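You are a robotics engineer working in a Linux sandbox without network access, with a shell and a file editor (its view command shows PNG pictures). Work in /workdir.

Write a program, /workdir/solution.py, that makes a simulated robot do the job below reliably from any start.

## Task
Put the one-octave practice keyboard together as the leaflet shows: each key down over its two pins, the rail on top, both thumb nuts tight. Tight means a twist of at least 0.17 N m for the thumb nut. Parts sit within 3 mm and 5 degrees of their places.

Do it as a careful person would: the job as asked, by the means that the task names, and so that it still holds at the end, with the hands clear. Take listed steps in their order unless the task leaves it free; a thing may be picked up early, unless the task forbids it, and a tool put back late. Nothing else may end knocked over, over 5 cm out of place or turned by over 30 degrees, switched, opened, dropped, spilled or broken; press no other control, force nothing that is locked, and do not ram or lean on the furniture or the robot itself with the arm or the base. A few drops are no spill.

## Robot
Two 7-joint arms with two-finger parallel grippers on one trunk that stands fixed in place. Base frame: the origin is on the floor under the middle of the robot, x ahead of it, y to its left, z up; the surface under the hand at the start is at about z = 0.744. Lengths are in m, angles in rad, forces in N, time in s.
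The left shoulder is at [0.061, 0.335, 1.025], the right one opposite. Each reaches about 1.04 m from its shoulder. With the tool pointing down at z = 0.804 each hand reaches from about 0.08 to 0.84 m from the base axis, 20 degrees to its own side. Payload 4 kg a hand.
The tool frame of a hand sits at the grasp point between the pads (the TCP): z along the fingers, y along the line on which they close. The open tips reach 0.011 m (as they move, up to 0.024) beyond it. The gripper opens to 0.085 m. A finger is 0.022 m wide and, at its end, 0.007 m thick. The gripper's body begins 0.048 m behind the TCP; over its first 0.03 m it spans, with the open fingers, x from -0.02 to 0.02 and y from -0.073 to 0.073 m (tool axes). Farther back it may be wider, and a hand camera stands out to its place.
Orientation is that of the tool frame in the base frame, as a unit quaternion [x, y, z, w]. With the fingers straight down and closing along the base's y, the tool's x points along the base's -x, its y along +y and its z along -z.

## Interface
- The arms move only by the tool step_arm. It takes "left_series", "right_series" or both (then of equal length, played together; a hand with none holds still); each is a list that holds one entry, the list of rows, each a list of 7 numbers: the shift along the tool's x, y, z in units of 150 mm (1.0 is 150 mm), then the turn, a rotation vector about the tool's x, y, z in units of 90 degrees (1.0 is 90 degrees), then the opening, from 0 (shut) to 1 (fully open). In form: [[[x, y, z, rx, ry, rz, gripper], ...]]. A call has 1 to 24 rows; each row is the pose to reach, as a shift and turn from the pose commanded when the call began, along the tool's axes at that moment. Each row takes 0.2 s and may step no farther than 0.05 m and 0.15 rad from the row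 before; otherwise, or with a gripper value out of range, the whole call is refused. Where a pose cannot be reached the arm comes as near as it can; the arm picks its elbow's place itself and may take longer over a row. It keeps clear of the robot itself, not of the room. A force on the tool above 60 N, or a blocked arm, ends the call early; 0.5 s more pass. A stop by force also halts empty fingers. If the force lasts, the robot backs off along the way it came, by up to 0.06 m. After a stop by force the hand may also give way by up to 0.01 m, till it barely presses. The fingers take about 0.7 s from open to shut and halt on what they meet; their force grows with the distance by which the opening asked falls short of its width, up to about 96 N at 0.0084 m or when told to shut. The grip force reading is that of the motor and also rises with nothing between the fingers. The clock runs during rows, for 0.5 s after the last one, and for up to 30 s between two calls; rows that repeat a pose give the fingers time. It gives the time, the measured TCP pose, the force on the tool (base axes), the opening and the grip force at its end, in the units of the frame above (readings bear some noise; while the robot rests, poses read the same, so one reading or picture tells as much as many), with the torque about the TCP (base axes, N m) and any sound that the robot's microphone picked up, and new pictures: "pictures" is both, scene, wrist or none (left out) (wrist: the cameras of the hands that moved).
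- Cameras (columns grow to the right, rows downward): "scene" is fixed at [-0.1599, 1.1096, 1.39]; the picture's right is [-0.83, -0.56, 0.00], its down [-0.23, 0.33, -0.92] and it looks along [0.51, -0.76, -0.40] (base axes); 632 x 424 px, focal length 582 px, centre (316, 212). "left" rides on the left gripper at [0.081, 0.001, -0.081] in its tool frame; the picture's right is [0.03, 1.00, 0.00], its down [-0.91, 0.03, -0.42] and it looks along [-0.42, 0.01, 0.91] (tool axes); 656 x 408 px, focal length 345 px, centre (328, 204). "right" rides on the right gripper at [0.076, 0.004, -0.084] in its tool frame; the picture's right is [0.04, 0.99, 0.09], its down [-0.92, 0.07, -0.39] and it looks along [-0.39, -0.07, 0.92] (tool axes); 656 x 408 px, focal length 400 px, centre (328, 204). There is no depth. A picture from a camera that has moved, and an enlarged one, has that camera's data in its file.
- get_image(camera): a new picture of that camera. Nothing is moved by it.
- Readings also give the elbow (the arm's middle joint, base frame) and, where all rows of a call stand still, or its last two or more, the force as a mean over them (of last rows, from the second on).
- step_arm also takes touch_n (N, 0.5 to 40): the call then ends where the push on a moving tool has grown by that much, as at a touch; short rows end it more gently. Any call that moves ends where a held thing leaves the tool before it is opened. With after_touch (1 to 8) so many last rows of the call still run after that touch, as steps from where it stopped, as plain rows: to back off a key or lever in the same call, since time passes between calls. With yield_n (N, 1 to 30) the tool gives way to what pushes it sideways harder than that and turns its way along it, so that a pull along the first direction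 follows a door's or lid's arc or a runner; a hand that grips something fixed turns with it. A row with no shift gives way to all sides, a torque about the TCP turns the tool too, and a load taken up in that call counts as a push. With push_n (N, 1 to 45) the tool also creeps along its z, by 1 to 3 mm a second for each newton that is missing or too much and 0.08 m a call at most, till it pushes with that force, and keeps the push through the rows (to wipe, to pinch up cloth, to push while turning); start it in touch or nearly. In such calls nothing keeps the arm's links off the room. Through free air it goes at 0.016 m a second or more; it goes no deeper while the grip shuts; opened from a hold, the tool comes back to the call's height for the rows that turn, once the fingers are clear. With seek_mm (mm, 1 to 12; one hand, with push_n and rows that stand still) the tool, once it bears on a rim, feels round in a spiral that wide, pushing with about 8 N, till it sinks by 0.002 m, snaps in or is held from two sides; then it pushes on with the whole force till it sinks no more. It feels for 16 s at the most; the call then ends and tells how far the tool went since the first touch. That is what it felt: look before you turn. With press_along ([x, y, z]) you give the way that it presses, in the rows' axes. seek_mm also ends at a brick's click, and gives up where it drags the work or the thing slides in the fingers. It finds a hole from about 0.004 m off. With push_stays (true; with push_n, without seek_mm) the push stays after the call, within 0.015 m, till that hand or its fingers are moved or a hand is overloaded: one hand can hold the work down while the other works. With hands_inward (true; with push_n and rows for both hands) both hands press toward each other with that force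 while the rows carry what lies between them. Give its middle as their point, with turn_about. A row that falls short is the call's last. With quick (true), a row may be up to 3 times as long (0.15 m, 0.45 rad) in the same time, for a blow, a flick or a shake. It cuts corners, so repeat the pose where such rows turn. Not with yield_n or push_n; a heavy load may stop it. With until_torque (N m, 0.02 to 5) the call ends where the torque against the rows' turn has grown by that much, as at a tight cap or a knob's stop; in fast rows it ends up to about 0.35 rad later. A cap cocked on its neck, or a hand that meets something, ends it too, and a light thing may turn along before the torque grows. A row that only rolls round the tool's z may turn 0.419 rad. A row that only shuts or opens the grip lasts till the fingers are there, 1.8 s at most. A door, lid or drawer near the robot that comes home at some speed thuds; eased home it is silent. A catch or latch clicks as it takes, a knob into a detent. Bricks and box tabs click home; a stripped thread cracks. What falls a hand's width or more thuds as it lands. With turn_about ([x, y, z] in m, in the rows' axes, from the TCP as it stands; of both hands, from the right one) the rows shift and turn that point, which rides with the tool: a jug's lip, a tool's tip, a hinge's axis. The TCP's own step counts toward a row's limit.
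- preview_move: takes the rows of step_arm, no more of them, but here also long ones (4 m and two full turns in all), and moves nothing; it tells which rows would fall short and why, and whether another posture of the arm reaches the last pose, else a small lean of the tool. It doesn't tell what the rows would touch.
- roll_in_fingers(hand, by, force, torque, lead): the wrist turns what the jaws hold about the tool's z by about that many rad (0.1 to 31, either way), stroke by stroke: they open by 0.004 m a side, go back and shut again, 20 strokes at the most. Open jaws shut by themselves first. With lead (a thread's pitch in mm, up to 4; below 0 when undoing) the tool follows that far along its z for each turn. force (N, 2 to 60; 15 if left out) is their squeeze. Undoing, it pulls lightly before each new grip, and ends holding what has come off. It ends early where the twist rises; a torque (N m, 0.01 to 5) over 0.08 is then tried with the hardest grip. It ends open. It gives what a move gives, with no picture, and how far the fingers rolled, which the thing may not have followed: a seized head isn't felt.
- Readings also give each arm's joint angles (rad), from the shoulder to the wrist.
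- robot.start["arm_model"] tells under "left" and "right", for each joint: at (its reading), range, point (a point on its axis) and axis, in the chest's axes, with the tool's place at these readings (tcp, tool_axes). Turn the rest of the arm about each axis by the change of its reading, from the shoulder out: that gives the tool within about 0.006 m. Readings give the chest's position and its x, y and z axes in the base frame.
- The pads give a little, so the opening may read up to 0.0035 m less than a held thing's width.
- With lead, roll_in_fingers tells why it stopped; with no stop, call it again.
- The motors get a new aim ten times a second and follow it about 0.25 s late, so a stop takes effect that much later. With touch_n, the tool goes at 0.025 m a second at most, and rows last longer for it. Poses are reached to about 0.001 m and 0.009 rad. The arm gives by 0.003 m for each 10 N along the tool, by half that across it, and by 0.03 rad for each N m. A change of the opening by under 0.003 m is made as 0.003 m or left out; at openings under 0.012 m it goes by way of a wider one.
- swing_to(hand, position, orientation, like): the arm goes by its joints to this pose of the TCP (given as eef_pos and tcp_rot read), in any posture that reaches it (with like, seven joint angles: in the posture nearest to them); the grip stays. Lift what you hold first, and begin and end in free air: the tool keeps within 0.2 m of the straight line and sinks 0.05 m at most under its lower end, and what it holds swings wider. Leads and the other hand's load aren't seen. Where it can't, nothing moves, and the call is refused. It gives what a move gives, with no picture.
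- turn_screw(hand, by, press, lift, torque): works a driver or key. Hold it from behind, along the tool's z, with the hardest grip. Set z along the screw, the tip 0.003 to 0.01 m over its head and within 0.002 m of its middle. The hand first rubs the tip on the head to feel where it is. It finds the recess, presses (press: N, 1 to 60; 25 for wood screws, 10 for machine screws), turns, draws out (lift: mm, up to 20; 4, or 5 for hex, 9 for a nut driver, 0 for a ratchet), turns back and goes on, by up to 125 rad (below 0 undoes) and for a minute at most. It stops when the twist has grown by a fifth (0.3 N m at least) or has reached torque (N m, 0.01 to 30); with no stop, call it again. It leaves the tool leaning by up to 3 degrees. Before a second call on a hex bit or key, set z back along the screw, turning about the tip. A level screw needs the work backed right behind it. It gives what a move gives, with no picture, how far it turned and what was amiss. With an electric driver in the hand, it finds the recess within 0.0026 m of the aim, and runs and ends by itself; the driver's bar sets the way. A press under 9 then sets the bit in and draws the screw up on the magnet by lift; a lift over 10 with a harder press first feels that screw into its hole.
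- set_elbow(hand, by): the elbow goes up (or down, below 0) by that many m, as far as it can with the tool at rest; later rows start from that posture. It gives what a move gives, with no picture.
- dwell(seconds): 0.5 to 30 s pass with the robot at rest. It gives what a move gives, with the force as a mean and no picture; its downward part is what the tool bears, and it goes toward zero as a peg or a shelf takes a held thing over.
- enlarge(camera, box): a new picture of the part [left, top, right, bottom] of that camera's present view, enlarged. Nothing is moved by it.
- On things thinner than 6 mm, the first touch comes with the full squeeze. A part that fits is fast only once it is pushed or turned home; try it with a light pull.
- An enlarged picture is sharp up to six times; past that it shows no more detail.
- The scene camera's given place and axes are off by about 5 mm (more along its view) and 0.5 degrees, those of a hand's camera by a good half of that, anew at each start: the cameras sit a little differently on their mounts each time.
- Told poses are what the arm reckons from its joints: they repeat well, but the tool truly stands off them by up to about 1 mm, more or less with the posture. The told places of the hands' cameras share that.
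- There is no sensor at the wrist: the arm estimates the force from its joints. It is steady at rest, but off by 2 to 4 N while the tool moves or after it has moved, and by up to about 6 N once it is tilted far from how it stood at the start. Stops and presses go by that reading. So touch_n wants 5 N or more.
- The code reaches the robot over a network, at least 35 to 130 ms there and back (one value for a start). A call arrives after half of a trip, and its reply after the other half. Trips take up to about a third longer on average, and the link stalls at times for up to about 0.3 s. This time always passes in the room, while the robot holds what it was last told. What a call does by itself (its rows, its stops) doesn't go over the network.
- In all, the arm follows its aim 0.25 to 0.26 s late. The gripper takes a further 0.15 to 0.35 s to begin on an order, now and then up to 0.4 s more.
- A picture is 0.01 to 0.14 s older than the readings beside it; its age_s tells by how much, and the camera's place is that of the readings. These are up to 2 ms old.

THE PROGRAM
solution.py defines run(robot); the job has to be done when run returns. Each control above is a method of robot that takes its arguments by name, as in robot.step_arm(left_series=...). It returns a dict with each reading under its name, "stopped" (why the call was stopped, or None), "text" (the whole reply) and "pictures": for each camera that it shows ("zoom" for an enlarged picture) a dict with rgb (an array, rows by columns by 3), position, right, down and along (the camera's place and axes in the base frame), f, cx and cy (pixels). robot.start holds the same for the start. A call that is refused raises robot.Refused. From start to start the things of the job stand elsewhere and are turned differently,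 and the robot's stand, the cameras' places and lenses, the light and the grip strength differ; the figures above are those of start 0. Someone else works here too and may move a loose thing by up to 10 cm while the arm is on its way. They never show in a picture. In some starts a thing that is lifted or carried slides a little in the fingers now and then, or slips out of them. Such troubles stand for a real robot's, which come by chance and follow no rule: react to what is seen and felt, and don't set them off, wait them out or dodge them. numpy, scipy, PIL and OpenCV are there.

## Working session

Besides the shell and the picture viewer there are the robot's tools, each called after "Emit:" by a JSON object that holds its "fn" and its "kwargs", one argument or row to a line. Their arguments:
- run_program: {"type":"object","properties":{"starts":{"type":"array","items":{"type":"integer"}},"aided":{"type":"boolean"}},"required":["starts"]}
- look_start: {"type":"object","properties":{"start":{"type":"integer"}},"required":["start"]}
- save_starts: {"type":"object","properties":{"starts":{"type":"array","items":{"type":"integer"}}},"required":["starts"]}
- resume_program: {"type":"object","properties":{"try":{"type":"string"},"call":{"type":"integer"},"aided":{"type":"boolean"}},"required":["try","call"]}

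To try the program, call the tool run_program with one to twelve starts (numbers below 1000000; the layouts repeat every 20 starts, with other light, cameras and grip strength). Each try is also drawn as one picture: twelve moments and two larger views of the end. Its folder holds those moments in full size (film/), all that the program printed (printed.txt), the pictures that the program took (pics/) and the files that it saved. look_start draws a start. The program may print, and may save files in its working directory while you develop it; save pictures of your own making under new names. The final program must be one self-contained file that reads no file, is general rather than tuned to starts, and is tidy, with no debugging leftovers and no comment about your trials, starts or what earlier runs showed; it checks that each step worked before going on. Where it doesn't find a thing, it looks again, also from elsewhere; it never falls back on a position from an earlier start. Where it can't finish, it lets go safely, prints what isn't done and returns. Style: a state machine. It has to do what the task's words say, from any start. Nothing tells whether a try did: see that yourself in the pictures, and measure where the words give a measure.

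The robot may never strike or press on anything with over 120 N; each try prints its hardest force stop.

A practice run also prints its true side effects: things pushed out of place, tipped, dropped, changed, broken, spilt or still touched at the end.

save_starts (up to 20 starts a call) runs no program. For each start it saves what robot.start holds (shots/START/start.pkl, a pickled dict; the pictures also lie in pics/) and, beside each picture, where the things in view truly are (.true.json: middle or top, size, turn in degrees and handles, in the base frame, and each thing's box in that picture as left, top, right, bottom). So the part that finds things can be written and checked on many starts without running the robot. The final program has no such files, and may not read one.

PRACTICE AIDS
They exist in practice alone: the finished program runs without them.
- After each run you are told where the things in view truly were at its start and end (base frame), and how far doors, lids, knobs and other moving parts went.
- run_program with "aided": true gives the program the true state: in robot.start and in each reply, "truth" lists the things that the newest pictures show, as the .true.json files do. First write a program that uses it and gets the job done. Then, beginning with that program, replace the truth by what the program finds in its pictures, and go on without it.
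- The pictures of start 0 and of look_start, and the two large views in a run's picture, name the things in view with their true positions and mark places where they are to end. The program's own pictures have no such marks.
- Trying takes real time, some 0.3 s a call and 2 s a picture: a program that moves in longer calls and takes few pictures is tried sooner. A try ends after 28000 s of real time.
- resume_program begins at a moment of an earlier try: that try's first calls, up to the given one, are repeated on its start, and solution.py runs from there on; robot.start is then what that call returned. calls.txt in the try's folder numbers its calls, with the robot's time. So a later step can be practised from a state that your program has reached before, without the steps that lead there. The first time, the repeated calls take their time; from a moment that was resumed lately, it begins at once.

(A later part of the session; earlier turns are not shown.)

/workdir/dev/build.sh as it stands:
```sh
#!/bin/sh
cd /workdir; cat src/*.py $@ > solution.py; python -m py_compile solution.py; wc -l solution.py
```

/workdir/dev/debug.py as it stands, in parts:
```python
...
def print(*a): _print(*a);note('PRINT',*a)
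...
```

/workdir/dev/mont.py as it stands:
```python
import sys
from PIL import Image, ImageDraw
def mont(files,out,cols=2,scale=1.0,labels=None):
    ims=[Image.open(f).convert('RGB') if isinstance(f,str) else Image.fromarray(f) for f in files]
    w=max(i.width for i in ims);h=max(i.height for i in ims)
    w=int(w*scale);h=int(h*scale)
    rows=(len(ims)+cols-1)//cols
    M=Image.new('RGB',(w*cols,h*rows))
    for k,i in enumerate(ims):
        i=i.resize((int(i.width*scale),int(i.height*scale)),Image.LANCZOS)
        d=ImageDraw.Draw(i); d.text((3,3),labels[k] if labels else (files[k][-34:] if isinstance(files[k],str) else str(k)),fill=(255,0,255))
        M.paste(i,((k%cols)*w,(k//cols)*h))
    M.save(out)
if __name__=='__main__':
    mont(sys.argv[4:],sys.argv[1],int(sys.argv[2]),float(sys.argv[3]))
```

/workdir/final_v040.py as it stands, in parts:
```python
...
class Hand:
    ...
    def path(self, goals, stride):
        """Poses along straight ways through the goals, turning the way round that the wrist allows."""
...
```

View /workdir/pics/a.png

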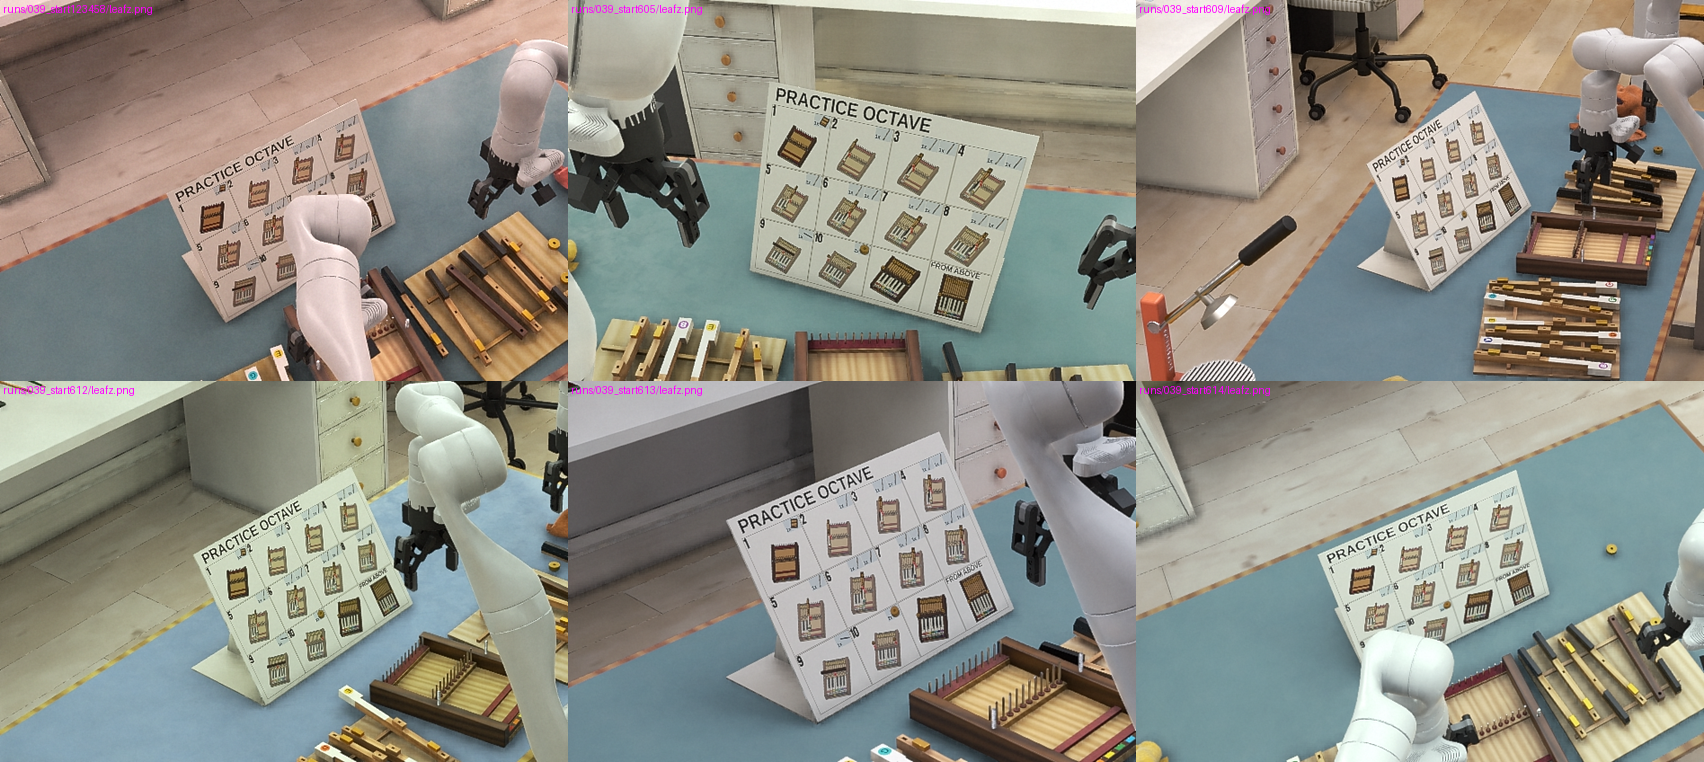

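```bash
cd /workdir && dev/build.sh dev/final.py && awk 'length>120' solution.py; grep -n -i -E "open\(|pickle|truth|imwrite|TODO|debug|start [0-9]|trial" solution.py; tail -5 solution.py; python -m pyflakes solution.py 2>&1 | head; cp solution.py final_v040.py; md5sum solution.py
```

```text
1801 solution.py
        return State.SURVEY if self.setbacks <= SETBACKS_PER_STEP else State.WITHDRAW


def run(robot):
    Assembly(robot).run()
python3.13: No module named pyflakes
e80adc474642cc2d4c920145a65d053b  solution.py
```

Emit:
{"fn": "run_program", "kwargs": {
  "starts": [500,501,502,503,505,507,509,512,513,515,516,518]
}}

```text
start 500: the program ran to its end; ended at 1411 s after 537 calls; force stops 0; side effects: none; picture: runs/040_start500/film.png
truly, at the start (base frame, m): keyboard frame middle [0.524, 0.017, 0.779], turned -106.0 degrees; white key middle [0.582, 0.502, 0.756], turned -106.0 degrees; white key middle [0.556, 0.238, 0.771], turned -106.0 degrees; white key middle [0.543, 0.204, 0.771], turned 77.0 degrees; white key middle [0.573, 0.336, 0.771], turned -103.0 degrees; white key middle [0.574, 0.297, 0.771], turned 83.0 degrees; white key middle [0.576, 0.387, 0.771], turned 71.0 degrees; white key middle [0.538, 0.166, 0.771], turned -103.0 degrees; black key middle [0.45, -0.142, 0.766], turned -123.0 degrees; black key middle [0.556, -0.238, 0.769], turned 76.0 degrees; black key middle [0.468, -0.252, 0.772], turned 77.0 degrees; black key middle [0.463, -0.299, 0.772], turned 84.0 degrees; black key middle [0.449, -0.335, 0.772], turned -93.0 degrees; key rail middle [0.417, -0.373, 0.768], turned -13.0 degrees; thumb nut middle [0.582, -0.433, 0.751], turned 125.0 degrees; thumb nut middle [0.436, -0.473, 0.751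], turned 134.0 degrees
truly, at the end (base frame, m): keyboard frame middle [0.524, 0.019, 0.779], turned -105.0 degrees; white key middle [0.546, 0.084, 0.781], turned -105.0 degrees; white key middle [0.54, 0.062, 0.781], turned -105.0 degrees; white key middle [0.534, 0.04, 0.781], turned -105.0 degrees; white key middle [0.528, 0.018, 0.781], turned -105.0 degrees; white key middle [0.522, -0.004, 0.781], turned -105.0 degrees; white key middle [0.516, -0.025, 0.781], turned -105.0 degrees; white key middle [0.51, -0.047, 0.781], turned -105.0 degrees; black key middle [0.54, -0.02, 0.782], turned -105.0 degrees; black key middle [0.547, 0.004, 0.782], turned -105.0 degrees; black key middle [0.558, 0.043, 0.782], turned -105.0 degrees; black key middle [0.565, 0.069, 0.782], turned -105.0 degrees; black key middle [0.534, -0.045, 0.782], turned -106.0 degrees; key rail middle [0.523, 0.02, 0.795], turned 75.0 degrees; thumb nut middle [0.499, -0.067, 0.81], turned 97.0 degrees; thumb nut middle [0.547, 0.107, 0.81], turned 115.0 degrees
black key left of E, SEAT: the part slipped out of the fingers
black key left of B, TAKE: the part is no longer where it was
left thumb nut, TAKE: the part is no longer where it was

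start 501: the program ran to its end; ended at 1200 s after 470 calls; force stops 0; side effects: none; picture: runs/040_start501/film.png
truly, at the start (base frame, m): keyboard frame middle [0.529, 0.072, 0.782], turned -86.0 degrees; white key middle [0.486, 0.508, 0.774], turned -84.0 degrees; white key middle [0.504, 0.463, 0.774], turned 92.0 degrees; white key middle [0.495, 0.419, 0.774], turned -84.0 degrees; white key middle [0.531, 0.227, 0.774], turned -85.0 degrees; white key middle [0.502, 0.381, 0.774], turned 94.0 degrees; white key middle [0.508, 0.284, 0.774], turned -84.0 degrees; white key middle [0.515, 0.336, 0.774], turned 90.0 degrees; black key middle [0.578, -0.082, 0.774], turned 71.0 degrees; black key middle [0.547, -0.132, 0.775], turned 86.0 degrees; black key middle [0.547, -0.179, 0.775], turned 93.0 degrees; black key middle [0.549, -0.222, 0.775], turned 93.0 degrees; black key middle [0.552, -0.273, 0.775], turned -88.0 degrees; key rail middle [0.549, -0.328, 0.768], turned 16.0 degrees; thumb nut middle [0.648, -0.365, 0.761], turned 61.0 degrees; thumb nut middle [0.584, -0.401, 0.753], turned 165.0 degrees
truly, at the end (base frame, m): keyboard frame middle [0.528, 0.072, 0.782], turned -86.0 degrees; white key middle [0.527, 0.141, 0.784], turned -86.0 degrees; white key middle [0.529, 0.118, 0.784], turned -86.0 degrees; white key middle [0.531, 0.095, 0.784], turned -86.0 degrees; white key middle [0.533, 0.072, 0.784], turned -86.0 degrees; white key middle [0.535, 0.05, 0.784], turned -86.0 degrees; white key middle [0.536, 0.026, 0.784], turned -86.0 degrees; white key middle [0.538, 0.004, 0.784], turned -86.0 degrees; black key middle [0.557, 0.04, 0.785], turned -86.0 degrees; black key middle [0.551, 0.134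, 0.785], turned -86.0 degrees; black key middle [0.553, 0.106, 0.785], turned -86.0 degrees; black key middle [0.557, 0.066, 0.785], turned -85.0 degrees; black key middle [0.559, 0.014, 0.785], turned -86.0 degrees; key rail middle [0.526, 0.072, 0.798], turned 94.0 degrees; thumb nut middle [0.533, -0.02, 0.814], turned -158.0 degrees; thumb nut middle [0.519, 0.164, 0.814], turned -72.0 degrees
black key left of E, SEAT: the part slipped out of the fingers

start 502: the program ran to its end; ended at 1384 s after 522 calls; force stops 0; side effects: none; picture: runs/040_start502/film.png
truly, at the start (base frame, m): keyboard frame middle [0.521, 0.029, 0.781], turned -88.0 degrees; white key middle [0.554, 0.519, 0.758], turned 99.0 degrees; white key middle [0.433, 0.273, 0.774], turned 94.0 degrees; white key middle [0.477, 0.193, 0.774], turned -85.0 degrees; white key middle [0.467, 0.229, 0.774], turned -92.0 degrees; white key middle [0.466, 0.369, 0.774], turned -86.0 degrees; white key middle [0.466, 0.408, 0.774], turned -89.0 degrees; white key middle [0.467, 0.322, 0.774], turned -92.0 degrees; black key middle [0.465, -0.106, 0.756], turned 97.0 degrees; black key middle [0.503, -0.177, 0.775], turned 97.0 degrees; black key middle [0.519, -0.354, 0.775], turned -75.0 degrees; black key middle [0.509, -0.253, 0.775], turned -85.0 degrees; black key middle [0.517, -0.313, 0.775], turned 100.0 degrees; key rail middle [0.526, -0.208, 0.768], turned 9.0 degrees; thumb nut middle [0.632, -0.385, 0.761], turned 160.0 degrees; white key board middle [0.467, 0.319, 0.753], turned -89.0 degrees
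truly, at the end (base frame, m): keyboard frame middle [0.524, 0.026, 0.781], turned -89.0 degrees; white key middle [0.527, 0.094, 0.783], turned -89.0 degrees; white key middle [0.528, 0.072, 0.783], turned -89.0 degrees; white key middle [0.528, 0.049, 0.783], turned -89.0 degrees; white key middle [0.529, 0.026, 0.783], turned -89.0 degrees; white key middle [0.529, 0.004, 0.783], turned -89.0 degrees; white key middle [0.529, -0.019, 0.783], turned -90.0 degrees; white key middle [0.53, -0.042, 0.783], turned -89.0 degrees; black key middle [0.551, -0.034, 0.784], turned -89.0 degrees; black key middle [0.55, 0.058, 0.784], turned -89.0 degrees; black key middle [0.55, 0.086, 0.784], turned -90.0 degrees; black key middle [0.551, 0.018, 0.784], turned -89.0 degrees; black key middle [0.551, -0.008, 0.784], turned -89.0 degrees; key rail middle [0.522, 0.026, 0.797], turned 90.0 degrees; thumb nut middle [0.521, 0.117, 0.813], turned -19.0 degrees; yellow napkin middle [0.59, 0.695, 0.761], its own corners [[0.469, 0.723, 0.75], [0.517, 0.642, 0.746], [0.66, 0.607, 0.749], [0.614, 0.756, 0.75]], 33% lying open
left thumb nut, TIGHTEN: the nut is not tight on the rail

start 503: the program ran to its end; ended at 1262 s after 486 calls; force stops 0; side effects: none; picture: runs/040_start503/film.png
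truly, at the start (base frame, m): keyboard frame middle [0.43, 0.097, 0.771], turned -94.0 degrees; white key middle [0.532, 0.56, 0.748], turned -94.0 degrees; white key middle [0.443, 0.44, 0.763], turned -89.0 degrees; white key middle [0.447, 0.241, 0.763], turned 97.0 degrees; white key middle [0.454, 0.289, 0.763], turned -90.0 degrees; white key middle [0.439, 0.482, 0.763], turned 95.0 degrees; white key middle [0.454, 0.376, 0.763], turned 90.0 degrees; white key middle [0.454, 0.332, 0.763], turned 90.0 degrees; black key middle [0.456, -0.087, 0.764], turned 95.0 degrees; black key middle [0.46, -0.129, 0.764], turned 95.0 degrees; black key middle [0.457, -0.257, 0.764], turned -80.0 degrees; black key middle [0.466, -0.212, 0.764], turned 95.0 degrees; black key middle [0.441, -0.313, 0.761], turned 112.0 degrees; key rail middle [0.369, -0.182, 0.759], turned 2.0 degrees; thumb nut middle [0.539, -0.339, 0.75], turned -99.0 degrees; black key board middle [0.444, -0.217, 0.743], turned -85.0 degrees
truly, at the end (base frame, m): keyboard frame middle [0.43, 0.097, 0.771], turned -94.0 degrees; white key middle [0.438, 0.164, 0.773], turned -94.0 degrees; white key middle [0.436, 0.142, 0.773], turned -94.0 degrees; white key middle [0.435, 0.119, 0.773], turned -94.0 degrees; white key middle [0.434, 0.097, 0.773], turned -94.0 degrees; white key middle [0.432, 0.075, 0.773], turned -94.0 degrees; white key middle [0.431, 0.052, 0.773], turned -94.0 degrees; white key middle [0.43, 0.029, 0.773], turned -94.0 degrees; black key middle [0.459, 0.154, 0.774], turned -94.0 degrees; black key middle [0.458, 0.127, 0.774], turned -94.0 degrees; black key middle [0.455, 0.088, 0.774], turned -94.0 degrees; black key middle [0.453, 0.062, 0.774], turned -94.0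 degrees; black key middle [0.452, 0.036, 0.774], turned -94.0 degrees; key rail middle [0.428, 0.097, 0.786], turned 86.0 degrees; thumb nut middle [0.434, 0.187, 0.802], turned 27.0 degrees; orange t-shirt middle [0.527, -0.594, 0.771], its own corners (two of the hem, then the upper outer ends) [[0.482, -0.598, 0.739], [0.522, -0.606, 0.737], [0.572, -0.667, 0.737], [0.51, -0.491, 0.737]], the middle of its top edge [0.581, -0.581, 0.742], 20% lying open

start 505: the program ran to its end; ended at 1434 s after 534 calls; force stops 0; side effects: none; picture: runs/040_start505/film.png
truly, at the start (base frame, m): keyboard frame middle [0.478, 0.184, 0.771], turned -68.0 degrees; white key middle [0.315, 0.647, 0.748], turned -90.0 degrees; white key middle [0.42, 0.314, 0.758], turned -60.0 degrees; white key middle [0.426, 0.426, 0.763], turned 107.0 degrees; white key middle [0.399, 0.503, 0.763], turned -78.0 degrees; white key middle [0.427, 0.377, 0.763], turned -78.0 degrees; white key middle [0.39, 0.545, 0.763], turned -78.0 degrees; white key middle [0.413, 0.474, 0.763], turned 104.0 degrees; black key middle [0.469, 0.06, 0.742], turned 112.0 degrees; black key middle [0.542, 0.04, 0.764], turned 122.0 degrees; black key middle [0.53, -0.037, 0.764], turned 106.0 degrees; black key middle [0.546, -0.098, 0.764], turned 103.0 degrees; black key middle [0.546, -0.139, 0.764], turned 109.0 degrees; key rail middle [0.563, -0.189, 0.759], turned -152.0 degrees; thumb nut middle [0.677, -0.315, 0.743], turned -63.0 degrees; thumb nut middle [0.609, -0.273, 0.743], turned 131.0 degrees
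truly, at the end (base frame, m): keyboard frame middle [0.478, 0.184, 0.771], turned -68.0 degrees; white key middle [0.456, 0.246, 0.773], turned -68.0 degrees; white key middle [0.465, 0.226, 0.773], turned -68.0 degrees; white key middle [0.473, 0.205, 0.773], turned -68.0 degrees; white key middle [0.482, 0.186, 0.773], turned -68.0 degrees; white key middle [0.49, 0.165, 0.773], turned -68.0 degrees; white key middle [0.499, 0.145, 0.773], turned -68.0 degrees; white key middle [0.507, 0.124, 0.773], turned -68.0 degrees; black key middle [0.524, 0.14, 0.773], turned -68.0 degrees; black key middle [0.48, 0.246, 0.773], turned -67.0 degrees; black key middle [0.505, 0.186, 0.773], turned -68.0 degrees; black key middle [0.514, 0.163, 0.773], turned -68.0 degrees; black key middle [0.491, 0.222, 0.773], turned -68.0 degrees; key rail middle [0.477, 0.184, 0.786], turned -68.0 degrees; thumb nut middle [0.443, 0.264, 0.801], turned 85.0 degrees; thumb nut middle [0.51, 0.102, 0.801], turned -112.0 degrees
key C, TAKE: the part slipped out of the fingers
right thumb nut, TIGHTEN: the nut is not tight on the rail

start 507: the program ran to its end; ended at 1220 s after 463 calls; force stops 0; side effects: none; picture: runs/040_start507/film.png
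truly, at the start (base frame, m): keyboard frame middle [0.531, 0.087, 0.769], turned -94.0 degrees; white key middle [0.587, 0.577, 0.746], turned 93.0 degrees; white key middle [0.552, 0.282, 0.761], turned -103.0 degrees; white key middle [0.564, 0.363, 0.761], turned 81.0 degrees; white key middle [0.58, 0.455, 0.761], turned 78.0 degrees; white key middle [0.557, 0.319, 0.761], turned -102.0 degrees; white key middle [0.543, 0.233, 0.761], turned 73.0 degrees; white key middle [0.571, 0.406, 0.761], turned 84.0 degrees; black key middle [0.508, -0.082, 0.762], turned -102.0 degrees; black key middle [0.502, -0.134, 0.762], turned 80.0 degrees; black key middle [0.475, -0.167, 0.762], turned 84.0 degrees; black key middle [0.468, -0.202, 0.762], turned 80.0 degrees; black key middle [0.443, -0.284, 0.762], turned 69.0 degrees; key rail middle [0.474, -0.246, 0.757], turned 168.0 degrees; thumb nut middle [0.431, -0.39, 0.741], turned -150.0 degrees; black key board middle [0.46, -0.203, 0.741], turned -102.0 degrees
truly, at the end (base frame, m): keyboard frame middle [0.531, 0.086, 0.769], turned -94.0 degrees; white key middle [0.54, 0.153, 0.771], turned -94.0 degrees; white key middle [0.538, 0.13, 0.771], turned -94.0 degrees; white key middle [0.537, 0.108, 0.771], turned -94.0 degrees; white key middle [0.535, 0.086, 0.771], turned -94.0 degrees; white key middle [0.534, 0.064, 0.771], turned -94.0 degrees; white key middle [0.532, 0.041, 0.771], turned -94.0 degrees; white key middle [0.531, 0.018, 0.771], turned -94.0 degrees; black key middle [0.561, 0.142, 0.772], turned -94.0 degrees; black key middle [0.56, 0.115, 0.772], turned -94.0 degrees; black key middle [0.556, 0.076, 0.772], turned -94.0 degrees; key rail middle [0.529, 0.087, 0.784], turned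 86.0 degrees; thumb nut middle [0.535, 0.176, 0.8], turned 46.0 degrees; orange t-shirt middle [0.487, -0.591, 0.769], its own corners (two of the hem, then the upper outer ends) [[0.441, -0.588, 0.737], [0.48, -0.602, 0.735], [0.519, -0.67, 0.735], [0.486, -0.487, 0.735]], the middle of its top edge [0.542, -0.587, 0.74], 20% lying open; white key board middle [0.565, 0.368, 0.741], turned -99.0 degrees

start 509: the program ran to its end; ended at 1227 s after 449 calls; force stops 0; side effects: none; picture: runs/040_start509/film.png
truly, at the start (base frame, m): keyboard frame middle [0.586, 0.049, 0.783], turned -74.0 degrees; white key middle [0.586, 0.223, 0.775], turned -67.0 degrees; white key middle [0.507, 0.387, 0.775], turned -67.0 degrees; white key middle [0.527, 0.355, 0.775], turned 114.0 degrees; white key middle [0.563, 0.258, 0.775], turned -75.0 degrees; white key middle [0.559, 0.301, 0.775], turned 102.0 degrees; white key middle [0.498, 0.43, 0.775], turned 108.0 degrees; white key middle [0.487, 0.479, 0.775], turned -72.0 degrees; black key middle [0.635, -0.322, 0.776], turned -85.0 degrees; black key middle [0.638, -0.155, 0.776], turned 102.0 degrees; black key middle [0.621, -0.205, 0.776], turned -91.0 degrees; black key middle [0.661, -0.243, 0.776], turned -84.0 degrees; black key middle [0.661, -0.282, 0.776], turned 94.0 degrees; key rail middle [0.589, -0.132, 0.771], turned -165.0 degrees; thumb nut middle [0.629, -0.477, 0.755], turned 169.0 degrees; white key board middle [0.533, 0.347, 0.755], turned -67.0 degrees
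truly, at the end (base frame, m): keyboard frame middle [0.585, 0.049, 0.783], turned -74.0 degrees; white key middle [0.57, 0.115, 0.785], turned -74.0 degrees; white key middle [0.576, 0.093, 0.785], turned -74.0 degrees; white key middle [0.583, 0.071, 0.785], turned -74.0 degrees; white key middle [0.589, 0.05, 0.785], turned -74.0 degrees; white key middle [0.595, 0.028, 0.785], turned -74.0 degrees; white key middle [0.601, 0.006, 0.785], turned -74.0 degrees; white key middle [0.608, -0.016, 0.785], turned -74.0 degrees; black key middle [0.613, 0.048, 0.786], turned -74.0 degrees; black key middle [0.627, -0.002, 0.786], turned -74.0 degrees; black key middle [0.602, 0.086, 0.786], turned -73.0 degrees; black key middle [0.594, 0.112, 0.786], turned -74.0 degrees; black key middle [0.62, 0.024, 0.786], turned -74.0 degrees; key rail middle [0.583, 0.047, 0.798], turned 106.0 degrees; thumb nut middle [0.558, 0.136, 0.814], turned -23.0 degrees; white key board middle [0.533, 0.347, 0.755], turned -67.0 degrees

start 512: the program ran to its end; ended at 1351 s after 490 calls; force stops 0; side effects: none; picture: runs/040_start512/film.png
truly, at the start (base frame, m): keyboard frame middle [0.511, 0.11, 0.777], turned -73.0 degrees; white key middle [0.385, 0.639, 0.753], turned -14.0 degrees; white key middle [0.428, 0.39, 0.77], turned 97.0 degrees; white key middle [0.515, 0.271, 0.77], turned 94.0 degrees; white key middle [0.436, 0.323, 0.77], turned -82.0 degrees; white key middle [0.425, 0.431, 0.77], turned -81.0 degrees; white key middle [0.437, 0.358, 0.77], turned -83.0 degrees; white key middle [0.405, 0.493, 0.77], turned 111.0 degrees; black key middle [0.554, -0.056, 0.768], turned -108.0 degrees; black key middle [0.65, -0.385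, 0.756], turned 97.0 degrees; black key middle [0.572, -0.126, 0.771], turned 100.0 degrees; black key middle [0.583, -0.155, 0.771], turned 101.0 degrees; black key middle [0.596, -0.212, 0.771], turned 103.0 degrees; key rail middle [0.568, -0.258, 0.766], turned -176.0 degrees; thumb nut middle [0.526, -0.33, 0.757], turned -57.0 degrees; thumb nut middle [0.687, -0.332, 0.75], turned -72.0 degrees
truly, at the end (base frame, m): keyboard frame middle [0.511, 0.11, 0.777], turned -73.0 degrees; white key middle [0.496, 0.175, 0.779], turned -73.0 degrees; white key middle [0.503, 0.153, 0.779], turned -73.0 degrees; white key middle [0.509, 0.132, 0.779], turned -73.0 degrees; white key middle [0.515, 0.112, 0.779], turned -73.0 degrees; white key middle [0.521, 0.091, 0.779], turned -73.0 degrees; white key middle [0.527, 0.069, 0.779], turned -73.0 degrees; white key middle [0.535, 0.048, 0.779], turned -73.0 degrees; black key middle [0.545, 0.086, 0.78], turned -73.0 degrees; black key middle [0.553, 0.062, 0.78], turned -73.0 degrees; black key middle [0.52, 0.172, 0.78], turned -73.0 degrees; black key middle [0.527, 0.147, 0.78], turned -73.0 degrees; black key middle [0.538, 0.11, 0.78], turned -73.0 degrees; key rail middle [0.509, 0.11, 0.792], turned 107.0 degrees; thumb nut middle [0.535, 0.025, 0.808], turned -177.0 degrees; thumb nut middle [0.484, 0.194, 0.808], turned -175.0 degrees
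key G, TAKE: the part slipped out of the fingers

start 513: the program ran to its end; ended at 1430 s after 508 calls; force stops 0; side effects: none; picture: runs/040_start513/film.png
truly, at the start (base frame, m): keyboard frame middle [0.567, 0.093, 0.787], turned -82.0 degrees; white key middle [0.507, 0.584, 0.765], turned 86.0 degrees; white key middle [0.488, 0.457, 0.779], turned 93.0 degrees; white key middle [0.507, 0.351, 0.779], turned 97.0 degrees; white key middle [0.486, 0.501, 0.779], turned 93.0 degrees; white key middle [0.499, 0.303, 0.779], turned 95.0 degrees; white key middle [0.491, 0.408, 0.779], turned 93.0 degrees; white key middle [0.499, 0.268, 0.779], turned -84.0 degrees; black key middle [0.568, -0.041, 0.78], turned 104.0 degrees; black key middle [0.583, -0.11, 0.78], turned 92.0 degrees; black key middle [0.591, -0.267, 0.78], turned 104.0 degrees; black key middle [0.593, -0.193, 0.78], turned 105.0 degrees; black key middle [0.572, -0.238, 0.78], turned 104.0 degrees; key rail middle [0.572, -0.141, 0.775], turned -179.0 degrees; thumb nut middle [0.46, -0.409, 0.757], turned 23.0 degrees; thumb nut middle [0.671, -0.364, 0.757], turned 36.0 degrees
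truly, at the end (base frame, m): keyboard frame middle [0.566, 0.094, 0.787], turned -82.0 degrees; white key middle [0.561, 0.163, 0.789], turned -82.0 degrees; white key middle [0.563, 0.14, 0.789], turned -82.0 degrees; white key middle [0.567, 0.118, 0.789], turned -82.0 degrees; white key middle [0.571, 0.095, 0.789], turned -82.0 degrees; white key middle [0.573, 0.072, 0.789], turned -82.0 degrees; white key middle [0.576, 0.048, 0.789], turned -82.0 degrees; white key middle [0.58, 0.026, 0.789], turned -82.0 degrees; black key middle [0.584, 0.158, 0.79], turned -82.0 degrees; black key middle [0.602, 0.037, 0.79], turned -82.0 degrees; black key middle [0.598, 0.063, 0.79], turned -82.0 degrees; black key middle [0.594, 0.09, 0.79], turned -82.0 degrees; black key middle [0.588, 0.13, 0.79], turned -82.0 degrees; key rail middle [0.564, 0.093, 0.802], turned 98.0 degrees; thumb nut middle [0.551, 0.186, 0.819], turned -2.0 degrees; white key board middle [0.492, 0.404, 0.758], turned -87.0 degrees
right thumb nut, SEAT: the part does not show in the fingers

start 515: the program ran to its end; ended at 1331 s after 523 calls; force stops 0; side effects: none; picture: runs/040_start515/film.png
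truly, at the start (base frame, m): keyboard frame middle [0.621, 0.076, 0.767], turned -105.0 degrees; white key middle [0.674, 0.421, 0.759], turned 78.0 degrees; white key middle [0.627, 0.229, 0.759], turned 78.0 degrees; white key middle [0.619, 0.274, 0.759], turned 81.0 degrees; white key middle [0.674, 0.453, 0.759], turned -100.0 degrees; white key middle [0.689, 0.508, 0.759], turned 81.0 degrees; white key middle [0.644, 0.372, 0.759], turned 80.0 degrees; white key middle [0.649, 0.326, 0.759], turned 75.0 degrees; black key middle [0.604, -0.131, 0.76], turned 69.0 degrees; black key middle [0.508, -0.318, 0.76], turned 70.0 degrees; black key middle [0.572, -0.212, 0.76], turned 69.0 degrees; black key middle [0.568, -0.251, 0.76], turned 65.0 degrees; black key middle [0.526, -0.282, 0.76], turned 69.0 degrees; key rail middle [0.593, -0.157, 0.755], turned 157.0 degrees; thumb nut middle [0.715, -0.092, 0.738], turned -98.0 degrees; thumb nut middle [0.519, -0.39, 0.746], turned -72.0 degrees
truly, at the end (base frame, m): keyboard frame middle [0.62, 0.076, 0.767], turned -105.0 degrees; white key middle [0.642, 0.143, 0.769], turned -105.0 degrees; white key middle [0.636, 0.121, 0.769], turned -105.0 degrees; white key middle [0.63, 0.097, 0.769], turned -104.0 degrees; white key middle [0.624, 0.076, 0.769], turned -105.0 degrees; white key middle [0.619, 0.052, 0.769], turned -105.0 degrees; white key middle [0.613, 0.03, 0.769], turned -105.0 degrees; white key middle [0.607, 0.007, 0.769], turned -105.0 degrees; black key middle [0.631, 0.009, 0.77], turned -105.0 degrees; black key middle [0.637, 0.036, 0.77], turned -105.0 degrees; black key middle [0.661, 0.128, 0.77], turned -105.0 degrees; black key middle [0.644, 0.061, 0.77], turned -105.0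 degrees; black key middle [0.655, 0.101, 0.77], turned -105.0 degrees; key rail middle [0.618, 0.077, 0.783], turned -105.0 degrees; thumb nut middle [0.642, 0.167, 0.799], turned 120.0 degrees; thumb nut middle [0.595, -0.014, 0.799], turned 120.0 degrees
key C, SEAT: the part slipped out of the fingers

start 516: the program ran to its end; ended at 1282 s after 470 calls; force stops 0; side effects: none; picture: runs/040_start516/film.png
truly, at the start (base frame, m): keyboard frame middle [0.443, 0.074, 0.779], turned -80.0 degrees; white key middle [0.335, 0.595, 0.761], turned -165.0 degrees; white key middle [0.419, 0.314, 0.772], turned -84.0 degrees; white key middle [0.417, 0.224, 0.772], turned -85.0 degrees; white key middle [0.425, 0.273, 0.772], turned 91.0 degrees; white key middle [0.381, 0.451, 0.772], turned 105.0 degrees; white key middle [0.395, 0.349, 0.772], turned 100.0 degrees; white key middle [0.402, 0.407, 0.772], turned -82.0 degrees; black key middle [0.493, -0.106, 0.773], turned 95.0 degrees; black key middle [0.514, -0.152, 0.773], turned 97.0 degrees; black key middle [0.505, -0.202, 0.773], turned 103.0 degrees; black key middle [0.524, -0.237, 0.773], turned 97.0 degrees; black key middle [0.514, -0.275, 0.773], turned 94.0 degrees; key rail middle [0.495, -0.344, 0.768], turned -175.0 degrees; thumb nut middle [0.643, -0.312, 0.758], turned -80.0 degrees; thumb nut middle [0.55, -0.376, 0.758], turned -55.0 degrees
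truly, at the end (base frame, m): keyboard frame middle [0.443, 0.074, 0.779], turned -80.0 degrees; white key middle [0.435, 0.143, 0.781], turned -80.0 degrees; white key middle [0.439, 0.12, 0.781], turned -80.0 degrees; white key middle [0.443, 0.098, 0.781], turned -80.0 degrees; white key middle [0.447, 0.075, 0.781], turned -80.0 degrees; white key middle [0.452, 0.053, 0.781], turned -80.0 degrees; white key middle [0.456, 0.03, 0.781], turned -80.0 degrees; white key middle [0.46, 0.007, 0.781], turned -80.0 degrees; black key middle [0.46, 0.138, 0.782], turned -80.0 degrees; black key middle [0.465, 0.111, 0.782], turned -79.0 degrees; black key middle [0.472, 0.071, 0.782], turned -80.0 degrees; black key middle [0.477, 0.046, 0.782], turned -79.0 degrees; black key middle [0.481, 0.019, 0.782], turned -80.0 degrees; key rail middle [0.441, 0.074, 0.795], turned 100.0 degrees; thumb nut middle [0.425, 0.164, 0.811], turned -86.0 degrees; orange t-shirt middle [0.67, -0.587, 0.778], its own corners (two of the hem, then the upper outer ends) [[0.626, -0.601, 0.746], [0.667, -0.6, 0.744], [0.728, -0.65, 0.744], [0.632, -0.491, 0.744]], the middle of its top edge [0.72, -0.564, 0.75], 20% lying open

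start 518: the program ran to its end; ended at 1251 s after 475 calls; force stops 0; side effects: none; picture: runs/040_start518/film.png
truly, at the start (base frame, m): keyboard frame middle [0.499, 0.047, 0.777], turned -100.0 degrees; white key middle [0.554, 0.516, 0.762], turned -77.0 degrees; white key middle [0.505, 0.398, 0.769], turned -102.0 degrees; white key middle [0.472, 0.212, 0.769], turned 75.0 degrees; white key middle [0.505, 0.453, 0.769], turned -98.0 degrees; white key middle [0.462, 0.267, 0.769], turned 78.0 degrees; white key middle [0.498, 0.356, 0.769], turned 80.0 degrees; white key middle [0.47, 0.314, 0.769], turned -98.0 degrees; black key middle [0.446, -0.145, 0.77], turned 81.0 degrees; black key middle [0.513, -0.09, 0.755], turned 84.0 degrees; black key middle [0.412, -0.338, 0.77], turned -94.0 degrees; black key middle [0.438, -0.249, 0.77], turned 92.0 degrees; black key middle [0.449, -0.31, 0.77], turned 87.0 degrees; key rail middle [0.438, -0.213, 0.765], turned 5.0 degrees; thumb nut middle [0.378, -0.384, 0.756], turned -25.0 degrees; thumb nut middle [0.452, -0.425, 0.756], turned 19.0 degrees
truly, at the end (base frame, m): keyboard frame middle [0.499, 0.048, 0.777], turned -100.0 degrees; white key middle [0.515, 0.115, 0.779], turned -100.0 degrees; white key middle [0.512, 0.092, 0.779], turned -100.0 degrees; white key middle [0.507, 0.07, 0.779], turned -100.0 degrees; white key middle [0.504, 0.047, 0.779], turned -100.0 degrees; white key middle [0.5, 0.024, 0.779], turned -100.0 degrees; white key middle [0.495, 0.001, 0.779], turned -100.0 degrees; white key middle [0.491, -0.022, 0.779], turned -100.0 degrees; black key middle [0.537, 0.102, 0.78], turned -100.0 degrees; black key middle [0.515, -0.017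, 0.78], turned -100.0 degrees; black key middle [0.525, 0.035, 0.78], turned -100.0 degrees; black key middle [0.532, 0.075, 0.78], turned -100.0 degrees; black key middle [0.52, 0.009, 0.78], turned -100.0 degrees; key rail middle [0.497, 0.048, 0.793], turned 80.0 degrees; thumb nut middle [0.514, 0.14, 0.809], turned 128.0 degrees; orange t-shirt middle [0.496, -0.633, 0.776], its own corners (two of the hem, then the upper outer ends) [[0.45, -0.634, 0.744], [0.49, -0.645, 0.742], [0.534, -0.709, 0.742], [0.486, -0.53, 0.742]], the middle of its top edge [0.55, -0.624, 0.747], 20% lying open
right thumb nut, TAKE: the part is no longer where it was
```

```bash
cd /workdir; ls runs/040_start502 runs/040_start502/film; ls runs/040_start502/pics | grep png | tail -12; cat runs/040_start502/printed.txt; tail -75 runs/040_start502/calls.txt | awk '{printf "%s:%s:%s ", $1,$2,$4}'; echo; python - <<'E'
import glob,sys
sys.path.insert(0,'dev')
from mont import mont
F=[sorted(glob.glob(d+'/pics/*.png'))[-1] for d in sorted(glob.glob('runs/040_start*'))]
mont(F,'pics/a.png',3,0.9)
E
```

```text
runs/040_start502:
calls.txt
film
film.png
pics
printed.txt
solution.py

runs/040_start502/film:
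00_0s.png
01_26s.png
02_63s.png
03_147s.png
04_247s.png
05_313s.png
06_434s.png
07_537s.png
08_663s.png
09_817s.png
10_1178s.png
11_1384s.png
500_right.png
503_right.png
513_right.png
516_right.png
521_right.png
527_left.png
539_left.png
546_left.png
548_left.png
550_left.png
557_left.png
565_left.png
left thumb nut, TIGHTEN: the nut is not tight on the rail
448:1060.1:step_arm 449:1060.8:step_arm 450:1062.3:step_arm 451:1063.1:step_arm 452:1063.8:step_arm 453:1067.8:step_arm 454:1072.0:step_arm 455:1072.8:step_arm 456:1073.6:step_arm 457:1074.5:step_arm 458:1077.1:step_arm 459:1077.9:step_arm 460:1080.5:step_arm 461:1082.0:step_arm 462:1084.0:step_arm 463:1085.7:step_arm 464:1086.4:step_arm 465:1087.2:step_arm 466:1087.9:step_arm 467:1088.7:step_arm 468:1092.8:step_arm 469:1093.6:step_arm 470:1094.4:step_arm 471:1095.8:step_arm 472:1096.5:step_arm 473:1097.4:step_arm 474:1098.5:step_arm 475:1100.2:step_arm 476:1101.8:step_arm 477:1102.5:step_arm 478:1104.6:step_arm 479:1105.8:step_arm 480:1107.6:step_arm 481:1109.3:step_arm 482:1114.0:step_arm 483:1115.5:step_arm 484:1116.4:step_arm 485:1117.7:step_arm 486:1178.4:roll_in_fingers 487:1240.1:roll_in_fingers 488:1280.3:roll_in_fingers 489:1302.4:roll_in_fingers 490:1304.4:step_arm 491:1305.7:step_arm 492:1306.5:step_arm 493:1308.2:step_arm 494:1308.9:step_arm 495:1309.7:step_arm 496:1310.4:step_arm 497:1314.6:step_arm 498:1319.1:step_arm 499:1319.9:step_arm 500:1321.5:step_arm 501:1322.3:step_arm 502:1323.8:step_arm 503:1324.6:step_arm 504:1327.9:step_arm 505:1332.2:step_arm 506:1333.4:step_arm 507:1335.1:step_arm 508:1336.9:step_arm 509:1340.8:step_arm 510:1341.6:step_arm 511:1342.4:step_arm 512:1343.9:step_arm 513:1357.9:roll_in_fingers 514:1369.4:roll_in_fingers 515:1370.7:step_arm 516:1372.0:step_arm 517:1372.8:step_arm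 518:1374.3:step_arm 519:1375.0:step_arm 520:1375.8:step_arm 521:1379.7:step_arm 522:1384.0:step_arm 
```

View /workdir/pics/a.png

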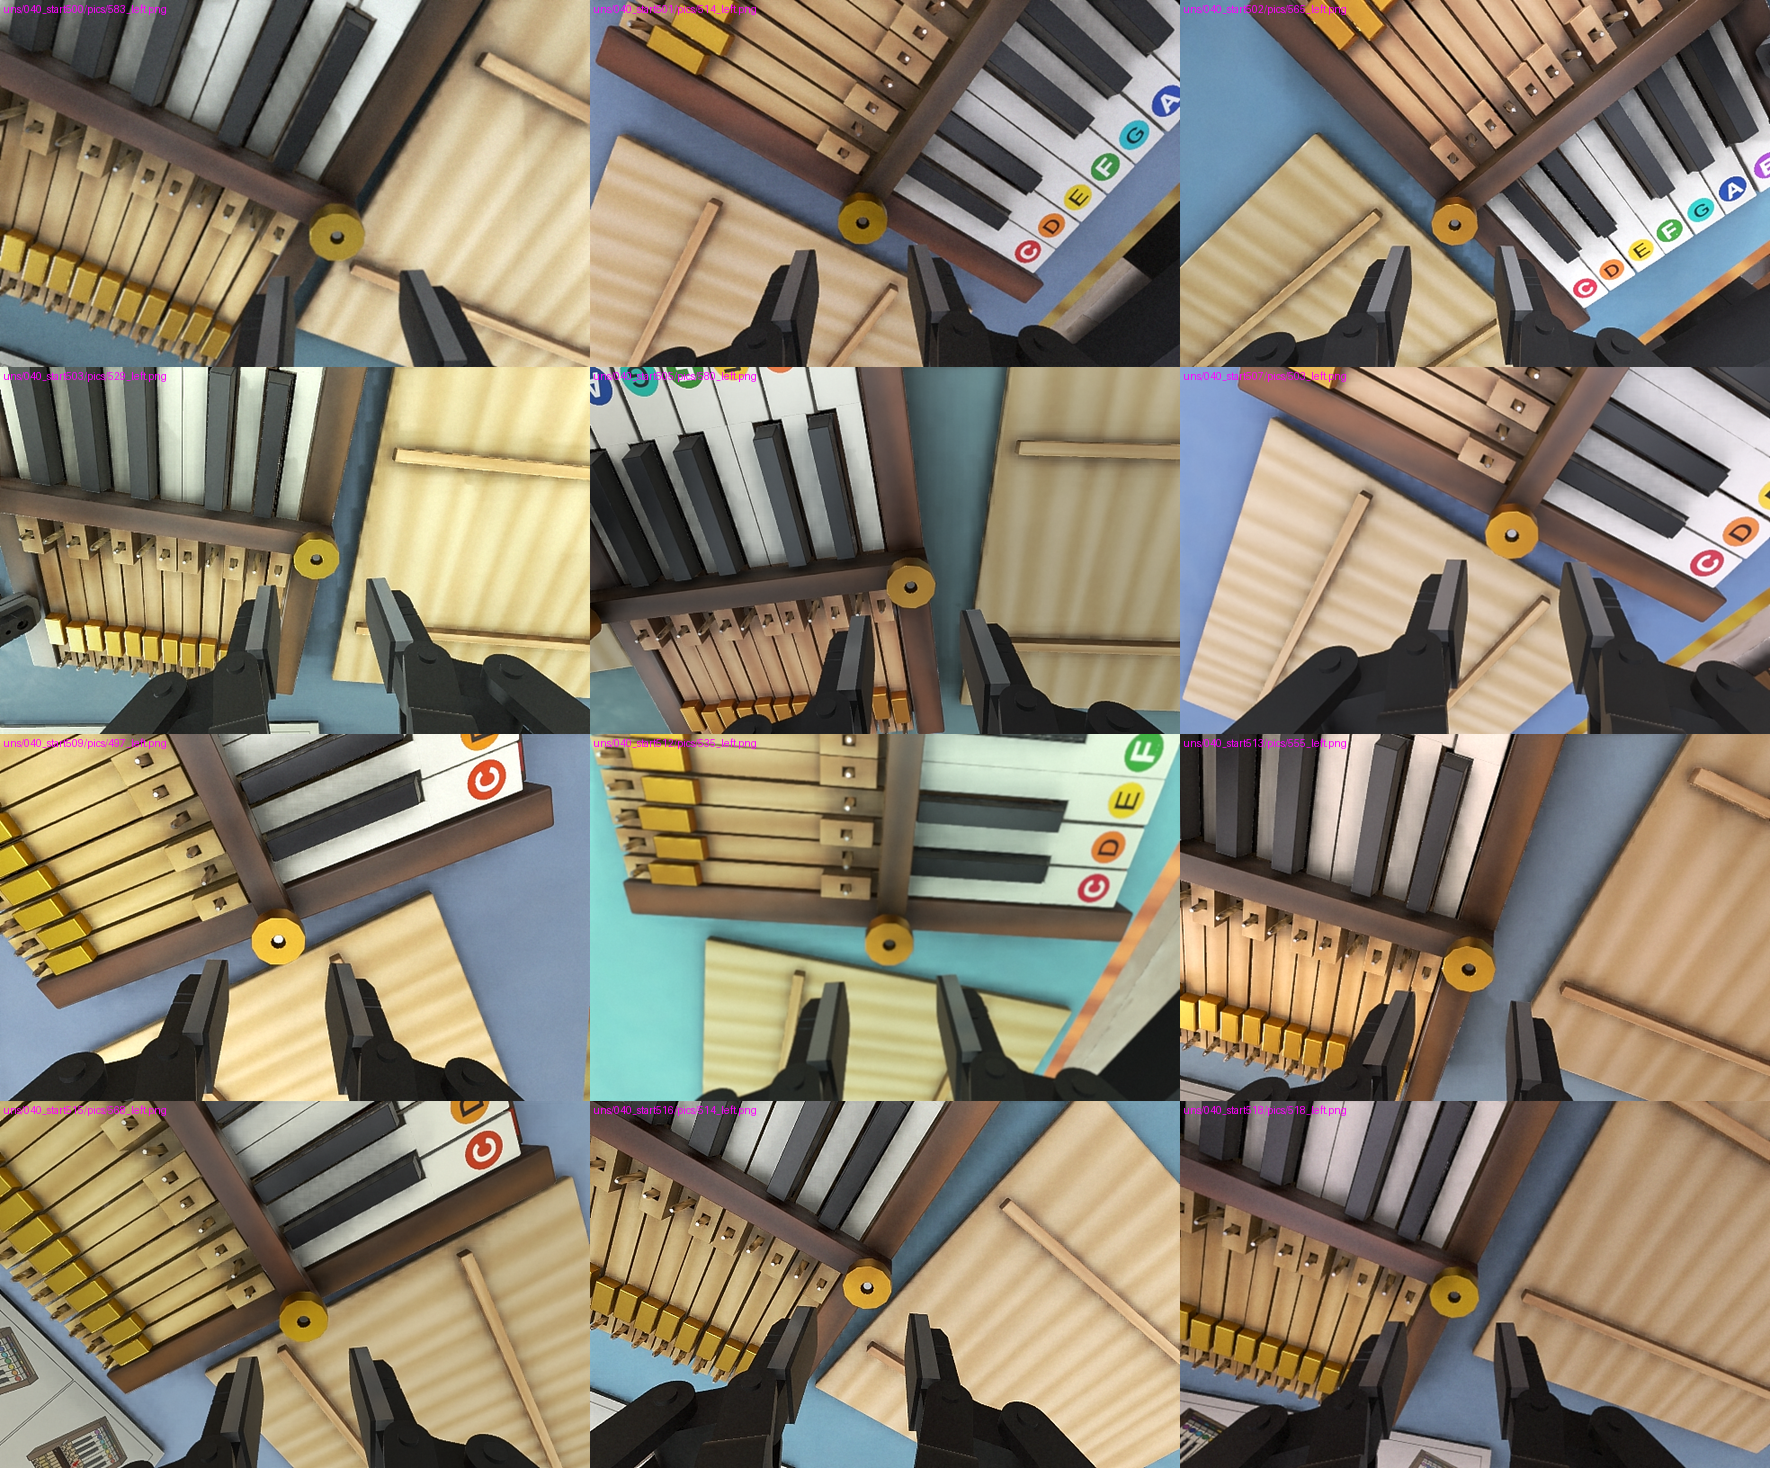

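```bash
cd /workdir; cmp solution.py final_v040.py && cmp solution.py runs/040_start502/solution.py && echo same; python - <<'E'
import glob,sys,json,re
sys.path.insert(0,'dev')
from mont import mont
F=[]
for d in sorted(glob.glob('runs/040_start*')):
    F.append(sorted(glob.glob(d+'/film/*.png'))[-1])
    calls=[l.split() for l in open(d+'/calls.txt') if l[0].isdigit()]
    rif=[(int(c[0]),round(float(c[1])-float(p[1]))) for p,c in zip(calls,calls[1:]) if c[3]=='roll_in_fingers']
    print(d[-3:],rif)
from PIL import Image
print(Image.open(F[0]).size,Image.open('runs/040_start507/film.png').size)
E
ls runs/040_start507/pics | grep png | tail -16 | tr '\n' ' '
```

```text
same
500 [(472, 62), (473, 62), (474, 38), (475, 13), (526, 61), (527, 62), (528, 27), (529, 12)]
501 [(419, 60), (420, 69), (421, 41), (422, 11), (459, 59), (460, 60), (461, 50), (462, 12)]
502 [(443, 61), (444, 62), (445, 41), (446, 12), (486, 61), (487, 62), (488, 40), (489, 22), (513, 14), (514, 12)]
503 [(435, 60), (436, 60), (437, 38), (438, 11), (474, 61), (475, 62), (476, 28), (477, 12)]
505 [(458, 61), (459, 60), (460, 65), (461, 33), (486, 13), (487, 11), (523, 61), (524, 62), (525, 78), (526, 12)]
507 [(411, 61), (412, 62), (413, 61), (414, 12), (451, 61), (452, 63), (453, 53), (454, 12)]
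509 [(399, 61), (400, 62), (401, 77), (402, 12), (438, 62), (439, 62), (440, 67), (441, 12)]
512 [(436, 60), (437, 60), (438, 69), (439, 28), (440, 11), (477, 60), (478, 62), (479, 60), (480, 35), (481, 11)]
513 [(457, 60), (458, 68), (459, 61), (460, 27), (461, 12), (496, 60), (497, 60), (498, 59), (499, 26), (500, 12)]
515 [(469, 60), (470, 70), (471, 39), (472, 26), (512, 60), (513, 60), (514, 40), (515, 11)]
516 [(419, 61), (420, 62), (421, 65), (422, 12), (458, 61), (459, 63), (460, 58), (461, 12)]
518 [(424, 60), (425, 59), (426, 48), (427, 11), (463, 61), (464, 60), (465, 41), (466, 12)]
(640, 400) (1280, 1000)
415_right.png 419_right.png 421_right.png 424_right.png 432_right.png 435_right.png 440_right.png 447_right.png 459_right.png 466_right.png 469_right.png 476_right.png 479_right.png 485_right.png 491_left.png 503_left.png 
```

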